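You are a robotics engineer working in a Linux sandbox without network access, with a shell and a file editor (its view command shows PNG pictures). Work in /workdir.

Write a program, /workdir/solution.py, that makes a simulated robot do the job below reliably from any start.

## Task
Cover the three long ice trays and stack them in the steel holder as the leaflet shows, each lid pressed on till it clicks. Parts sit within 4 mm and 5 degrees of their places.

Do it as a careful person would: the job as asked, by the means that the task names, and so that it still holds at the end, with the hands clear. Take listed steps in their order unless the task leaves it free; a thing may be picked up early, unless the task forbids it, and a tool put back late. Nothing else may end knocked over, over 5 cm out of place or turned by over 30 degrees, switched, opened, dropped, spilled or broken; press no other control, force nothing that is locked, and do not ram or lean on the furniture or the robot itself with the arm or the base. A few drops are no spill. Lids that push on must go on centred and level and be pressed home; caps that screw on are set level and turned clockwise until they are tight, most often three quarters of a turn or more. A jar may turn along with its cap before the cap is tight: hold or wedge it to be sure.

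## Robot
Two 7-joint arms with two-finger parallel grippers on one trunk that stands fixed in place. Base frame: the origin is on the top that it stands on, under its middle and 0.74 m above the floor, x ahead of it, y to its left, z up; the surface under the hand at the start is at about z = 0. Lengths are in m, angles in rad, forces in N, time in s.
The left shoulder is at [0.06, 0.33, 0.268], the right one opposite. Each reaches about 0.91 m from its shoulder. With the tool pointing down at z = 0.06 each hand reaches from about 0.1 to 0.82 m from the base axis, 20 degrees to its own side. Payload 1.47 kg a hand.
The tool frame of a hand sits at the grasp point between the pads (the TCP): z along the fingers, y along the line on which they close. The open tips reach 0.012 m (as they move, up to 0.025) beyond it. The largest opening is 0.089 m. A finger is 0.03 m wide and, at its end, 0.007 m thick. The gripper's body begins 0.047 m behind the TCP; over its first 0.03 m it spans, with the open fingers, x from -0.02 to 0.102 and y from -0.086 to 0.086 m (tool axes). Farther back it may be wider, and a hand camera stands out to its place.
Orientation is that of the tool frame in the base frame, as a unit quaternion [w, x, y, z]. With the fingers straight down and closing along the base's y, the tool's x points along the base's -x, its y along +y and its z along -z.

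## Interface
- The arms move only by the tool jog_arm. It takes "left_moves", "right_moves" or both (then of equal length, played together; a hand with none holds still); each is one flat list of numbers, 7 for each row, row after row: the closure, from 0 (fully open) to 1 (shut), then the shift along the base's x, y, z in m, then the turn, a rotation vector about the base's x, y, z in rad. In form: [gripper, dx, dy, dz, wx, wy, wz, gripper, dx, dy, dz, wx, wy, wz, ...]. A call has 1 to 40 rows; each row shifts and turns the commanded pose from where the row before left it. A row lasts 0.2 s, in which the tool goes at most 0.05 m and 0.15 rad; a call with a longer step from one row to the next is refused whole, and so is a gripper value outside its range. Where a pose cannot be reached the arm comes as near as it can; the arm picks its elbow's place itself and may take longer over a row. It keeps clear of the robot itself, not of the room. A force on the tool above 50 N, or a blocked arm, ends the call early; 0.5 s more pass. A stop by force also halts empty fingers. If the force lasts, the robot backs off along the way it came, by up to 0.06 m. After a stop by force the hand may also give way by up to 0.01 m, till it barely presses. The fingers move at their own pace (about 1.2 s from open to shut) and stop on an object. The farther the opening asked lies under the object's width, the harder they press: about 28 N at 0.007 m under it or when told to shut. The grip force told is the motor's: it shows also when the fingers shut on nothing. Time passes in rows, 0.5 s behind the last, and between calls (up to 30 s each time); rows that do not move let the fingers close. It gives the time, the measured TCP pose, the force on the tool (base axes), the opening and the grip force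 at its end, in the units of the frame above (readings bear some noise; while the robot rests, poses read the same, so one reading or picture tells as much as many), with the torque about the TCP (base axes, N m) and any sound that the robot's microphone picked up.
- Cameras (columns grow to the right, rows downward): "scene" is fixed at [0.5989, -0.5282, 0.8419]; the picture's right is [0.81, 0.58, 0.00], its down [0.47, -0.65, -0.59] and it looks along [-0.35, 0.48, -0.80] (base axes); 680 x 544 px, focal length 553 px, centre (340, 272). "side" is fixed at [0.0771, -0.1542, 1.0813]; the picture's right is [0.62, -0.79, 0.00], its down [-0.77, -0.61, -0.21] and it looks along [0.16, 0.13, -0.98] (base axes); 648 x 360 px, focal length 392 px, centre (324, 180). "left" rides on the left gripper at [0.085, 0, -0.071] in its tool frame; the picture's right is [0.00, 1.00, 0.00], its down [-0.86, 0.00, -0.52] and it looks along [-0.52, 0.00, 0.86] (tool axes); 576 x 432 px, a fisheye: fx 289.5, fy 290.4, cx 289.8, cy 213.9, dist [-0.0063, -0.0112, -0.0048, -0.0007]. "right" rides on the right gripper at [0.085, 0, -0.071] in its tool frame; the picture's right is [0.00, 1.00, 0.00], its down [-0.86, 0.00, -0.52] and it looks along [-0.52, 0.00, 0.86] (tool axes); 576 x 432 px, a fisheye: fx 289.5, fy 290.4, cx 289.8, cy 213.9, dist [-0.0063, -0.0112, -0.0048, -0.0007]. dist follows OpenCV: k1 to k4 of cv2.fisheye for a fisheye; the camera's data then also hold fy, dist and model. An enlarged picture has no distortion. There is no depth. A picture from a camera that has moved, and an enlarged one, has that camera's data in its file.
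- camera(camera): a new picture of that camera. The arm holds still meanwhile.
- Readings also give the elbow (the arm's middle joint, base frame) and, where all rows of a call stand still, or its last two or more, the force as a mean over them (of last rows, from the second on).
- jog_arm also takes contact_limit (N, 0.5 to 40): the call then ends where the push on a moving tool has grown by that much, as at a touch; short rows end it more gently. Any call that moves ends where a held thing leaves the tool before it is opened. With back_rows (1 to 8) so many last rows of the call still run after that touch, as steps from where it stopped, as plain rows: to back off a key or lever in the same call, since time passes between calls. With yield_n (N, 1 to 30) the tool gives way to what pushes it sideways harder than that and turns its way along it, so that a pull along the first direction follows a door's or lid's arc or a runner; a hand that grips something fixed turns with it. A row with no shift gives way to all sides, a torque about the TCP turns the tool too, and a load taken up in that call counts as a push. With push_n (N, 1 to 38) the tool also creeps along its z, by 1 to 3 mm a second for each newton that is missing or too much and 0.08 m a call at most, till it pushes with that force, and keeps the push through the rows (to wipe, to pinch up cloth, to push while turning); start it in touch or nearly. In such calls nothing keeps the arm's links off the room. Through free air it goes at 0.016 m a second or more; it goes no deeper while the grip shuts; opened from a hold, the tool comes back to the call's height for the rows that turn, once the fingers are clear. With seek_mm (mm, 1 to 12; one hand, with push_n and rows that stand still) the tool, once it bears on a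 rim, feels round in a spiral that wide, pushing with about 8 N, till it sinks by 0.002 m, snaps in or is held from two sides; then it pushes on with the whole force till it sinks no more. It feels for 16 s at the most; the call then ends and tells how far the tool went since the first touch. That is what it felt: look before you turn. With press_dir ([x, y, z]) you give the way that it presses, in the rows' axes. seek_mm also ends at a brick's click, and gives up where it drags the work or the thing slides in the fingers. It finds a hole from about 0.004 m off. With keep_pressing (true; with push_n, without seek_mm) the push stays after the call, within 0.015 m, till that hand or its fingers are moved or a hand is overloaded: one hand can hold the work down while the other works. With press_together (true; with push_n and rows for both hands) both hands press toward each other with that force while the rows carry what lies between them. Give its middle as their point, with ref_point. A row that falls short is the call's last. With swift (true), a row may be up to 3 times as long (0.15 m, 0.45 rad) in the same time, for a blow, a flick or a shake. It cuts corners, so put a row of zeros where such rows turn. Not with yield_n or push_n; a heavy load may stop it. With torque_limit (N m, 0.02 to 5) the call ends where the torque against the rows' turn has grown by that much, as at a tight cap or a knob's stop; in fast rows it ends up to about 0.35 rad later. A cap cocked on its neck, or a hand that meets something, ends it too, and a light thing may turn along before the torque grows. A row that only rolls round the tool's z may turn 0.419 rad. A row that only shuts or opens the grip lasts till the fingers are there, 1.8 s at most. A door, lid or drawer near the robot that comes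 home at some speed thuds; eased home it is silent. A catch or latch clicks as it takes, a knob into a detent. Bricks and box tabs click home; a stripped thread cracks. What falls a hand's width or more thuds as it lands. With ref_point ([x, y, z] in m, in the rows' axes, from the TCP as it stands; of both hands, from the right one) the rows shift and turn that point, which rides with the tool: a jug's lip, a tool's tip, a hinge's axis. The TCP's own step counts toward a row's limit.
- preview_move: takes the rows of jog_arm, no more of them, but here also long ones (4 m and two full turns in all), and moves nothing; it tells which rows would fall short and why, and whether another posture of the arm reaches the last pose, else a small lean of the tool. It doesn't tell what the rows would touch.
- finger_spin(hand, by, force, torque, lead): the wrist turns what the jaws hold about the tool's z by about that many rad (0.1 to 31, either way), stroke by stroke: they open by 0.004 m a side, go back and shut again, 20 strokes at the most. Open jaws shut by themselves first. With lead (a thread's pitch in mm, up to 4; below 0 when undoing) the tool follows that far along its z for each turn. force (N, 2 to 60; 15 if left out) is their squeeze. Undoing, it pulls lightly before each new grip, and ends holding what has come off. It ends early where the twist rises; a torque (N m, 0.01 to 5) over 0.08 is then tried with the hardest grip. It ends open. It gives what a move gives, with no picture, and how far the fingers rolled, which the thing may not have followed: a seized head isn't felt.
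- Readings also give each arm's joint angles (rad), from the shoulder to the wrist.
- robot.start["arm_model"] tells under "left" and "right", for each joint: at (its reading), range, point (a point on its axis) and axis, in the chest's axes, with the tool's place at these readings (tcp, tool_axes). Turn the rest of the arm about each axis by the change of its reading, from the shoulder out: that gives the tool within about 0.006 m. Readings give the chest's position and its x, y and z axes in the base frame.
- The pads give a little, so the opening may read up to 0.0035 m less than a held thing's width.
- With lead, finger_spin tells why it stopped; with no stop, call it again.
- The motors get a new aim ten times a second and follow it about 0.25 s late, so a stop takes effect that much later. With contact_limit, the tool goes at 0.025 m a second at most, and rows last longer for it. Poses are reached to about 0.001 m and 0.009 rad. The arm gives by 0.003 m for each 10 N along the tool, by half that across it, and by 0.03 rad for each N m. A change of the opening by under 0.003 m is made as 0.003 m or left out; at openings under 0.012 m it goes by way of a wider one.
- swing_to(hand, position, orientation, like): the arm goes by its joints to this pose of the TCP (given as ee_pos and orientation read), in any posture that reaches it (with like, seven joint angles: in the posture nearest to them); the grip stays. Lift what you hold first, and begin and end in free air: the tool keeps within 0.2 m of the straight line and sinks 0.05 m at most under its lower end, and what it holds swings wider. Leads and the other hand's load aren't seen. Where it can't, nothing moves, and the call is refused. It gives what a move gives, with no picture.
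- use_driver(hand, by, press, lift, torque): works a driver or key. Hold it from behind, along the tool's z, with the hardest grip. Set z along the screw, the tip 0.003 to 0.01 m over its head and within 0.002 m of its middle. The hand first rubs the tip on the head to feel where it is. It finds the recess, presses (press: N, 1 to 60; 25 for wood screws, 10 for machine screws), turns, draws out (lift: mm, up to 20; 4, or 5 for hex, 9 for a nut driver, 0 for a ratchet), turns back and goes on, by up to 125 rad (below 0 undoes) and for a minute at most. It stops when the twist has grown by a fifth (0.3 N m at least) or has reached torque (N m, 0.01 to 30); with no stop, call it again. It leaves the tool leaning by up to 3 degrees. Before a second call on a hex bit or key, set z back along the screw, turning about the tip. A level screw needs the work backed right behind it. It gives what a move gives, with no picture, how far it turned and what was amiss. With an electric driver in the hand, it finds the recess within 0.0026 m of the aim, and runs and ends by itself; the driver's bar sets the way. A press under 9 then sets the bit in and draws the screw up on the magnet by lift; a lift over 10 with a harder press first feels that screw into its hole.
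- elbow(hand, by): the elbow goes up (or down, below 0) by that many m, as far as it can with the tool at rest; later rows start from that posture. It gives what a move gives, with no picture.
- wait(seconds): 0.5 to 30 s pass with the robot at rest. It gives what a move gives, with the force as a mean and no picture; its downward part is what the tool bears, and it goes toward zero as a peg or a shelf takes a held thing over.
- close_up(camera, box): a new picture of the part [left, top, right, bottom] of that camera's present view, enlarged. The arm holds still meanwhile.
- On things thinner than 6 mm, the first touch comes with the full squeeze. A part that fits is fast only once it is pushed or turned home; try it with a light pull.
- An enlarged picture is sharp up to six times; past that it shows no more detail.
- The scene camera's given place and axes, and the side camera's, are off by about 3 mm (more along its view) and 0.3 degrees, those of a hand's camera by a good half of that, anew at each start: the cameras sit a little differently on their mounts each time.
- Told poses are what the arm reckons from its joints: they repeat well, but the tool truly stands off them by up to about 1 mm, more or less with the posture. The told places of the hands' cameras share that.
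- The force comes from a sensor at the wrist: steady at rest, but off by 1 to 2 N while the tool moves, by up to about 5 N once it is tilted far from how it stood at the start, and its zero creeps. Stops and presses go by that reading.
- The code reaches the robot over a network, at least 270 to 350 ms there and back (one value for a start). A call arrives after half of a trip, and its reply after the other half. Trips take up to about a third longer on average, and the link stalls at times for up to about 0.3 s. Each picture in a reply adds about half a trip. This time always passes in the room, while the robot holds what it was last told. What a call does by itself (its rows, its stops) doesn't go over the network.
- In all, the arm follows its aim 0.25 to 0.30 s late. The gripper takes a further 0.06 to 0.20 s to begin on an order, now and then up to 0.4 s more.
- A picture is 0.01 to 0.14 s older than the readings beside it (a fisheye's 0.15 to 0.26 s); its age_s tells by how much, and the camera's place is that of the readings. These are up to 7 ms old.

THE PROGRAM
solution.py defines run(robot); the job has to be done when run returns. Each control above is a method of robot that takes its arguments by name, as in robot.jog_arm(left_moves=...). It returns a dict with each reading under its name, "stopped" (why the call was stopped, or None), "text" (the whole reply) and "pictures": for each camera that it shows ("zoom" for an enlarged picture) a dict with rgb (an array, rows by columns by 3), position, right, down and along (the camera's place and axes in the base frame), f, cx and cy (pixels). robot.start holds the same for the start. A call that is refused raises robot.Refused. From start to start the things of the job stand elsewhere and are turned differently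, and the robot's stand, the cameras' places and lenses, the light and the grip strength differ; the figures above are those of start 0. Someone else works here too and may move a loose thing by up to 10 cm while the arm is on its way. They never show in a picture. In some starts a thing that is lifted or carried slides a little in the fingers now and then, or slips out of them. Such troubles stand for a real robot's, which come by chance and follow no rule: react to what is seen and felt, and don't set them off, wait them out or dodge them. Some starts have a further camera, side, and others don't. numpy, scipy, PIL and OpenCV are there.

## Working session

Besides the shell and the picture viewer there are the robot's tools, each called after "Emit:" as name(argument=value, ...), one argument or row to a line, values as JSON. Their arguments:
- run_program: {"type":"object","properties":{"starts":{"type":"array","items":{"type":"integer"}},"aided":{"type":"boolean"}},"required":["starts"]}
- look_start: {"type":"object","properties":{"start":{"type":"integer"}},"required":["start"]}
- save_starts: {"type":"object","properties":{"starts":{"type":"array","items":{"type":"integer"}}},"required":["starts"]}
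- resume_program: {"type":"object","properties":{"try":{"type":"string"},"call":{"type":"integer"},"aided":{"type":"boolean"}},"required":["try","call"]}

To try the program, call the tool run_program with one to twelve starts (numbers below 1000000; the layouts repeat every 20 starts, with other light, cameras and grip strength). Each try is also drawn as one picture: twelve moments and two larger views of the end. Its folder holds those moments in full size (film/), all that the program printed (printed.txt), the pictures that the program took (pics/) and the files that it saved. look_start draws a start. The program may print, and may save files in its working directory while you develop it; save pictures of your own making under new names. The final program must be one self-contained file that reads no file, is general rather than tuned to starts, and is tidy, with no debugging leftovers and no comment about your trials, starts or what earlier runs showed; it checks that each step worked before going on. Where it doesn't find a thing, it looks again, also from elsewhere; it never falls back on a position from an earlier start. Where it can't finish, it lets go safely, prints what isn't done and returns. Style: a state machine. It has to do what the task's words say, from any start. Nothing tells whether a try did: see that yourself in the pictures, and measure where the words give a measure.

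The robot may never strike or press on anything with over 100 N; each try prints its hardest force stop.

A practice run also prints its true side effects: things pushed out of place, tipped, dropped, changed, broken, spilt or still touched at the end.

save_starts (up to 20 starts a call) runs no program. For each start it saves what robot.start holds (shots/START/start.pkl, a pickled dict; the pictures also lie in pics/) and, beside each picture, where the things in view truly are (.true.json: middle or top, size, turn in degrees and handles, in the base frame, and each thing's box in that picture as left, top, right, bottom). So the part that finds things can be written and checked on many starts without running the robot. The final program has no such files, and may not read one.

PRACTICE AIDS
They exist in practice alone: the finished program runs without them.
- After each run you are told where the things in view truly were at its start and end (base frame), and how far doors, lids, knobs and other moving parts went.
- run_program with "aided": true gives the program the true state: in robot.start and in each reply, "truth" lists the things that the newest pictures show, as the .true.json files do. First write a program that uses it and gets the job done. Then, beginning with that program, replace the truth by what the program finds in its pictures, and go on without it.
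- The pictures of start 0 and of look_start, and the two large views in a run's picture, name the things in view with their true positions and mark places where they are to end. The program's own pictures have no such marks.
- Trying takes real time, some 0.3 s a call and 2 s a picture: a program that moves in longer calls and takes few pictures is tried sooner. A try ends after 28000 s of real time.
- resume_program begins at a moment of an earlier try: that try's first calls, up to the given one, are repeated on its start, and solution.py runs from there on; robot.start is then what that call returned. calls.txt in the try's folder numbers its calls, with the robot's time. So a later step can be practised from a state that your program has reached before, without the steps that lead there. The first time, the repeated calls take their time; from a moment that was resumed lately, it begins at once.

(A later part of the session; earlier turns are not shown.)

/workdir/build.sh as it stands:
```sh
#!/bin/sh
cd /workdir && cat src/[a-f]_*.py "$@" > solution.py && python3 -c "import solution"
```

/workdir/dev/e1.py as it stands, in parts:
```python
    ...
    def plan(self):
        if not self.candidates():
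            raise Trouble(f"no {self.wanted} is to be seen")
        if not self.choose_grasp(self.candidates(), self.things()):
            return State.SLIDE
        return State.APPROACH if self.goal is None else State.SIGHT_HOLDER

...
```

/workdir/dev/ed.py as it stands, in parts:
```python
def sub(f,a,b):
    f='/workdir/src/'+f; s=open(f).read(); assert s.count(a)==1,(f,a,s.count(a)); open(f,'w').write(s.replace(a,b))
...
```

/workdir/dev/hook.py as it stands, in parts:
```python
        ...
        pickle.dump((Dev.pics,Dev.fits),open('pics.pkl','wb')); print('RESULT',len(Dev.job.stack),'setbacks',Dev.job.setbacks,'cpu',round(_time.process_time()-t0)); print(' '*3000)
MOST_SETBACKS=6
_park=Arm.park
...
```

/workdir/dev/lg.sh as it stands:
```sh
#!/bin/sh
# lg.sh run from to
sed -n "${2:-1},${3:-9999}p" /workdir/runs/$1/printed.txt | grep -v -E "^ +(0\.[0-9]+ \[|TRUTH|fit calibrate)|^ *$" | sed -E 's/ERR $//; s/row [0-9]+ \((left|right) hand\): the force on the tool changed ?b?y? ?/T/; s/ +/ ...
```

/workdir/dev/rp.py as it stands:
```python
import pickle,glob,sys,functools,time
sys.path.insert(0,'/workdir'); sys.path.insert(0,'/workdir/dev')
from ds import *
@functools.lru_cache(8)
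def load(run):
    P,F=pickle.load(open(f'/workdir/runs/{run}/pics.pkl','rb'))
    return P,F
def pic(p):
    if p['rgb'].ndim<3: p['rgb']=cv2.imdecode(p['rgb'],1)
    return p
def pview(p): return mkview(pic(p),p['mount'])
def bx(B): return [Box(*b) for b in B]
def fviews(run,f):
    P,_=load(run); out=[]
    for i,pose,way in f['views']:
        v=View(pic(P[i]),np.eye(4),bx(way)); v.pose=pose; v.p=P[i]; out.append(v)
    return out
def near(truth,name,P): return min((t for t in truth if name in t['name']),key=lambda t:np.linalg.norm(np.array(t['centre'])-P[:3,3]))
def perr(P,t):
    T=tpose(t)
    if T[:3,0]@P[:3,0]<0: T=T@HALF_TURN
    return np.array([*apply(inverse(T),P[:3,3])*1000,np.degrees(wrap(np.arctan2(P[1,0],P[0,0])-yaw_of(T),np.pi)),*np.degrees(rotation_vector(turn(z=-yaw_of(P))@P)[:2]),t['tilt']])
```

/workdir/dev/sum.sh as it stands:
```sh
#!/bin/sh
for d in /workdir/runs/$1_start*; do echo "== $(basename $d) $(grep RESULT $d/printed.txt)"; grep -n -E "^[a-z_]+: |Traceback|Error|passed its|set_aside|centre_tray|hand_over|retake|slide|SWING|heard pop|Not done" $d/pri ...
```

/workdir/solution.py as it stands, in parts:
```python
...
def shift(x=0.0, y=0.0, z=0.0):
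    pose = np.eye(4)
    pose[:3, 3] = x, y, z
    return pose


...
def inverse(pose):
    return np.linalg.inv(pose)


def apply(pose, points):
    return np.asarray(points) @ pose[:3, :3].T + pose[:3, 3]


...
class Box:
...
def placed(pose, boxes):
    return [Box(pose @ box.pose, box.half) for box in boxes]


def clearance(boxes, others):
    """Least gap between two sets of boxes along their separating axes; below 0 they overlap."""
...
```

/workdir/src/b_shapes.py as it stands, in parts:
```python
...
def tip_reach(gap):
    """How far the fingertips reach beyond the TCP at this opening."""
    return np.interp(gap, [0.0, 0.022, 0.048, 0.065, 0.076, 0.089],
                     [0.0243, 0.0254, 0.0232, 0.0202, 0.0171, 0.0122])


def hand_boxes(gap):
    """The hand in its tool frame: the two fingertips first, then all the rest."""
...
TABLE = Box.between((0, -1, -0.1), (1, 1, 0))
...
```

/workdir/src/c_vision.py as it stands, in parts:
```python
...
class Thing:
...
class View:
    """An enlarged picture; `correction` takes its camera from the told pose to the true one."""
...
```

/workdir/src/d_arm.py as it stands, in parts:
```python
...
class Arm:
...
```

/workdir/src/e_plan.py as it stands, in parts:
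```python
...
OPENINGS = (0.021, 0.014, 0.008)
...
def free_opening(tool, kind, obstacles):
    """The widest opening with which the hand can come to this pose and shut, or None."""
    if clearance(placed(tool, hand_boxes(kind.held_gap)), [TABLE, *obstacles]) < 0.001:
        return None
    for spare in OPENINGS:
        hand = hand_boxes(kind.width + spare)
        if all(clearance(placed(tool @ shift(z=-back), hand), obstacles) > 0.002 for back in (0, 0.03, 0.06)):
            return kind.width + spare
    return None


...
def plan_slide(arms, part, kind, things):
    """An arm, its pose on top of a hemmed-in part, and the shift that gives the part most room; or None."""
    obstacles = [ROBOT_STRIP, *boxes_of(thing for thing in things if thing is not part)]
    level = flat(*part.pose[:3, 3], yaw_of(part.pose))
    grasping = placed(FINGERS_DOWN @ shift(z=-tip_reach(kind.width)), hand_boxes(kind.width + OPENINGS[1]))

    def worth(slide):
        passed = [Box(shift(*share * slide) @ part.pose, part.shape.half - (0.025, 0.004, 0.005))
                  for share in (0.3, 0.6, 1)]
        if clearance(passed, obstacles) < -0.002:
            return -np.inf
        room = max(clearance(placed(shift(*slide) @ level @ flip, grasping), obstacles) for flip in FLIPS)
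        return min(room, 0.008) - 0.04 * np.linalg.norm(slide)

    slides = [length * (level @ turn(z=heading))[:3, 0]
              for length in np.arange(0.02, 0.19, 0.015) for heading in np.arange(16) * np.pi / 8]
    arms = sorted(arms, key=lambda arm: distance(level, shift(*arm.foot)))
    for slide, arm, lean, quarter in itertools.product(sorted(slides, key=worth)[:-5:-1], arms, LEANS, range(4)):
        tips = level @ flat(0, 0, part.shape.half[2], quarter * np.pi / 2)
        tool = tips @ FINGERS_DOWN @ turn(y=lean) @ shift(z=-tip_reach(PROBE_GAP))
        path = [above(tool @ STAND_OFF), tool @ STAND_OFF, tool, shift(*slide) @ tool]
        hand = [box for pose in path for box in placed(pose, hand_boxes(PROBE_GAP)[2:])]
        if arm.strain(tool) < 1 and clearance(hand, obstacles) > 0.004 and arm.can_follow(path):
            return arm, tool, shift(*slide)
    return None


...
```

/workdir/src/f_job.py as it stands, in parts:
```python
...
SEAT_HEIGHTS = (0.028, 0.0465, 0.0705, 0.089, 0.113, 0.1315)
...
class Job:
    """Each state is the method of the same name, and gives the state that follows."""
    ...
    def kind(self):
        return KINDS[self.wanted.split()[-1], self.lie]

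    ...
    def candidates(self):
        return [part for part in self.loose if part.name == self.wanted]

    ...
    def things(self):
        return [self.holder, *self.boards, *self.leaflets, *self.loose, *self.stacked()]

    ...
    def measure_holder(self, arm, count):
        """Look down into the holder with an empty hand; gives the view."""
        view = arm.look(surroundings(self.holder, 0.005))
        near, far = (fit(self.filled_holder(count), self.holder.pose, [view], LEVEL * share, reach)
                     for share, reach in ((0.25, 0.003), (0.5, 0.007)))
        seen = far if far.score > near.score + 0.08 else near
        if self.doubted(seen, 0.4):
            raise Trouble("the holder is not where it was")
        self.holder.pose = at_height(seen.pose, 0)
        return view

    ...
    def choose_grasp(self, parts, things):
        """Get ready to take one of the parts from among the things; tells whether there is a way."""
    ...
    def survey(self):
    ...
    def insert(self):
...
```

Emit:
resume_program(
  try="031_start48",
  call=464,
  aided=true,
)

```text
start 48: the program ran to its end; ended at 997 s after 175 calls; force stops 0; side effects: none; picture: runs/032_start48/film.png
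truly, at the start (base frame, m): steel freezer holder middle [0.353, -0.082, 0.065], turned 30.0 degrees; long black ice tray middle [0.329, 0.246, 0.028], turned -103.0 degrees; long red ice tray middle [0.41, 0.228, 0.028], turned -103.0 degrees; long teal ice tray middle [0.248, 0.264, 0.028], turned -103.0 degrees; long milky lid middle [0.246, -0.318, 0.022], turned -107.0 degrees; long milky lid middle [0.325, -0.342, 0.022], turned -107.0 degrees; long milky lid middle [0.405, -0.366, 0.022], turned -107.0 degrees; ice tray leaflet middle [0.61, -0.124, 0.133], turned -92.0 degrees; blue tray board middle [0.329, 0.246, 0.006], turned -103.0 degrees
truly, at the end (base frame, m): steel freezer holder middle [0.353, -0.082, 0.065], turned 30.0 degrees; long black ice tray middle [0.353, -0.082, 0.028], turned -150.0 degrees; long red ice tray middle [0.354, -0.081, 0.071], turned 29.0 degrees; long teal ice tray middle [0.354, -0.081, 0.113], turned -150.0 degrees; long milky lid middle [0.354, -0.081, 0.089], turned -151.0 degrees; long milky lid middle [0.353, -0.082, 0.047], turned -150.0 degrees; long milky lid middle [0.354, -0.081, 0.132], turned -150.0 degrees; blue lid board middle [0.325, -0.343, 0.008], turned -107.0 degrees; blue tray board middle [0.329, 0.246, 0.006], turned -103.0 degrees
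```

Emit:
resume_program(
  try="031_start50",
  call=362,
  aided=true,
)

```text
start 50: the program ran to its end; ended at 1402 s after 553 calls; force stops 0; side effects: none; picture: runs/033_start50/film.png
truly, at the start (base frame, m): steel freezer holder middle [0.383, -0.094, 0.065], turned -1.0 degrees; long black ice tray middle [0.331, 0.158, 0.028], turned -81.0 degrees; long red ice tray middle [0.413, 0.171, 0.028], turned -81.0 degrees; long teal ice tray middle [0.249, 0.145, 0.028], turned -81.0 degrees; long milky lid middle [0.253, -0.295, 0.022], turned -112.0 degrees; long milky lid middle [0.33, -0.326, 0.022], turned -112.0 degrees; long milky lid middle [0.433, -0.415, 0.018], turned 97.0 degrees; ice tray leaflet middle [0.607, -0.104, 0.133], turned -90.0 degrees; blue tray board middle [0.331, 0.158, 0.006], turned -81.0 degrees; blue lid board middle [0.33, -0.326, 0.008], turned -112.0 degrees
truly, at the end (base frame, m): steel freezer holder middle [0.384, -0.09, 0.065], turned -3.0 degrees; long black ice tray middle [0.383, -0.091, 0.028], turned -3.0 degrees; long red ice tray middle [0.384, -0.091, 0.071], turned -3.0 degrees; long teal ice tray middle [0.384, -0.091, 0.113], turned -3.0 degrees; long milky lid middle [0.384, -0.091, 0.089], turned 178.0 degrees; long milky lid middle [0.383, -0.091, 0.047], turned 178.0 degrees; long milky lid middle [0.408, -0.182, 0.007], turned 165.0 degrees; blue lid board middle [0.344, -0.317, 0.008], turned -105.0 degrees; blue tray board middle [0.331, 0.158, 0.006], turned -81.0 degrees
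```

Emit:
resume_program(
  try="031_start44",
  call=846,
  aided=true,
)

```text
start 44: the program ran to its end; ended at 1958 s after 397 calls; force stops 1, the hardest at 50 N; side effects: none; picture: runs/034_start44/film.png
truly, at the start (base frame, m): steel freezer holder middle [0.308, -0.026, 0.065], turned 168.0 degrees; long black ice tray middle [0.333, 0.236, 0.028], turned -101.0 degrees; long red ice tray middle [0.415, 0.221, 0.028], turned -101.0 degrees; long teal ice tray middle [0.252, 0.252, 0.028], turned -101.0 degrees; long milky lid middle [0.227, -0.259, 0.019], turned -111.0 degrees; long milky lid middle [0.34, -0.318, 0.022], turned -88.0 degrees; long milky lid middle [0.423, -0.314, 0.022], turned -88.0 degrees; ice tray leaflet middle [0.614, -0.097, 0.133], turned -93.0 degrees; blue tray board middle [0.333, 0.236, 0.006], turned -101.0 degrees; blue lid board middle [0.34, -0.318, 0.008], turned -88.0 degrees
truly, at the end (base frame, m): steel freezer holder middle [0.308, -0.026, 0.065], turned 168.0 degrees; long black ice tray middle [0.308, -0.026, 0.028], turned -12.0 degrees; long red ice tray middle [0.308, -0.025, 0.071], turned -12.0 degrees; long teal ice tray middle [0.307, -0.025, 0.113], turned -12.0 degrees; long milky lid middle [0.308, -0.025, 0.089], turned 168.0 degrees; long milky lid middle [0.307, -0.025, 0.132], turned 168.0 degrees; long milky lid middle [0.308, -0.026, 0.047], turned 168.0 degrees; blue lid board middle [0.34, -0.318, 0.008], turned -88.0 degrees; blue tray board middle [0.333, 0.236, 0.006], turned -101.0 degrees
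```

```bash
cd /workdir && for r in 032_start48 033_start50 034_start44; do dev/lg.sh $r 1 999 160 | grep -E "lid 0|^[a-z_]+:|press_dir|short|RESULT|Error|hand_over" | head -14; done
```

```text
 lid 0.72 [ 390.2 -153.3 6.5] [ 0. 1.8 -0.5 -0.6 0. 0. ]
 jog {'push_n': 5, 'press_dir': [0, 0, -1], 'contact_limit': 14}  z 0.0403 F [-2. 2.1 4.6] 0.0203 0.8
slide: the lid had to be drawn into the open
 lid 0.67 [ 415.4 -177.7 6.5] [-0.4 1.4 -0.5 0.1 0. 0. ]
RESULT 6 setbacks 1 cpu 46
 lid 0.73 [ 388.1 -171.6 10.7] [ -1.5 1.2 -0.3 -0.5 5. 174. ]
 jog {'push_n': 5, 'press_dir': [0, 0, -1], 'contact_limit': 14}  z 0.0352 F [-0.8 1. 3.8] 0.02 0.1
slide: the lid had to be drawn into the open
 lid 0.79 [ 408.8 -199.3 6.5] 
pick: the part slipped out of the fingers
 lid 0.73 [ 409.9 -195. 6.5] [ -2.1 0.3 -0.5 0.1 0. 180. ]
pick: the part slipped out of the fingers
 lid 0.70 [ 409.8 -191.1 6.5] [ -2. 0.4 -0.5 0.2 0. 180. ]
pick: the part slipped out of the fingers
 lid 0.72 [ 409.3 -188.5 6.5] [ -2.6 0.8 -0.5 -0.2 0. 180. ]
pick: the part slipped out of the fingers
 lid 0.80 [ 408.5 -185.9 6.5] [ -1.9 1.4 -0.5 0. 0. 180. ]
 jog {'push_n': 5, 'press_dir': [0, 0, -1], 'contact_limit': 14}  z 0.0297 F [-1.8 0.9 3.6] 0.0196 0.6
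slide: the lid had to be drawn into the open
 lid 0.53 [ 286.3 -121.9 6.5] [ -0.3 -0.1 -0.5 0.7 0. 180. ]
 jog {'push_n': 5, 'press_dir': [0, 0, -1], 'contact_limit': 14}  z 0.0300 F [-0.2 2.9 6. ] 0.02 0.0
slide: the lid had to be drawn into the open
 lid 0.64 [ 287.8 -136.6 6.5] [ 0.3 -0.3 -0.5 0.5 0. 180. ]
[1623s call 176] hand_over 5
hand_over: the part slipped out of the fingers
 lid 0.73 [ 467.1 -309.9 20.1] [ 0.1 -0.1 1.1 -0.6 5.8 6. ]
carry: the part slipped out of the fingers
 lid 0.86 [ 291.5 -148.8 6.5] [ 0.4 0.8 -0.5 -0.2 0. 0. ]
RESULT 6 setbacks 3 cpu 78
```

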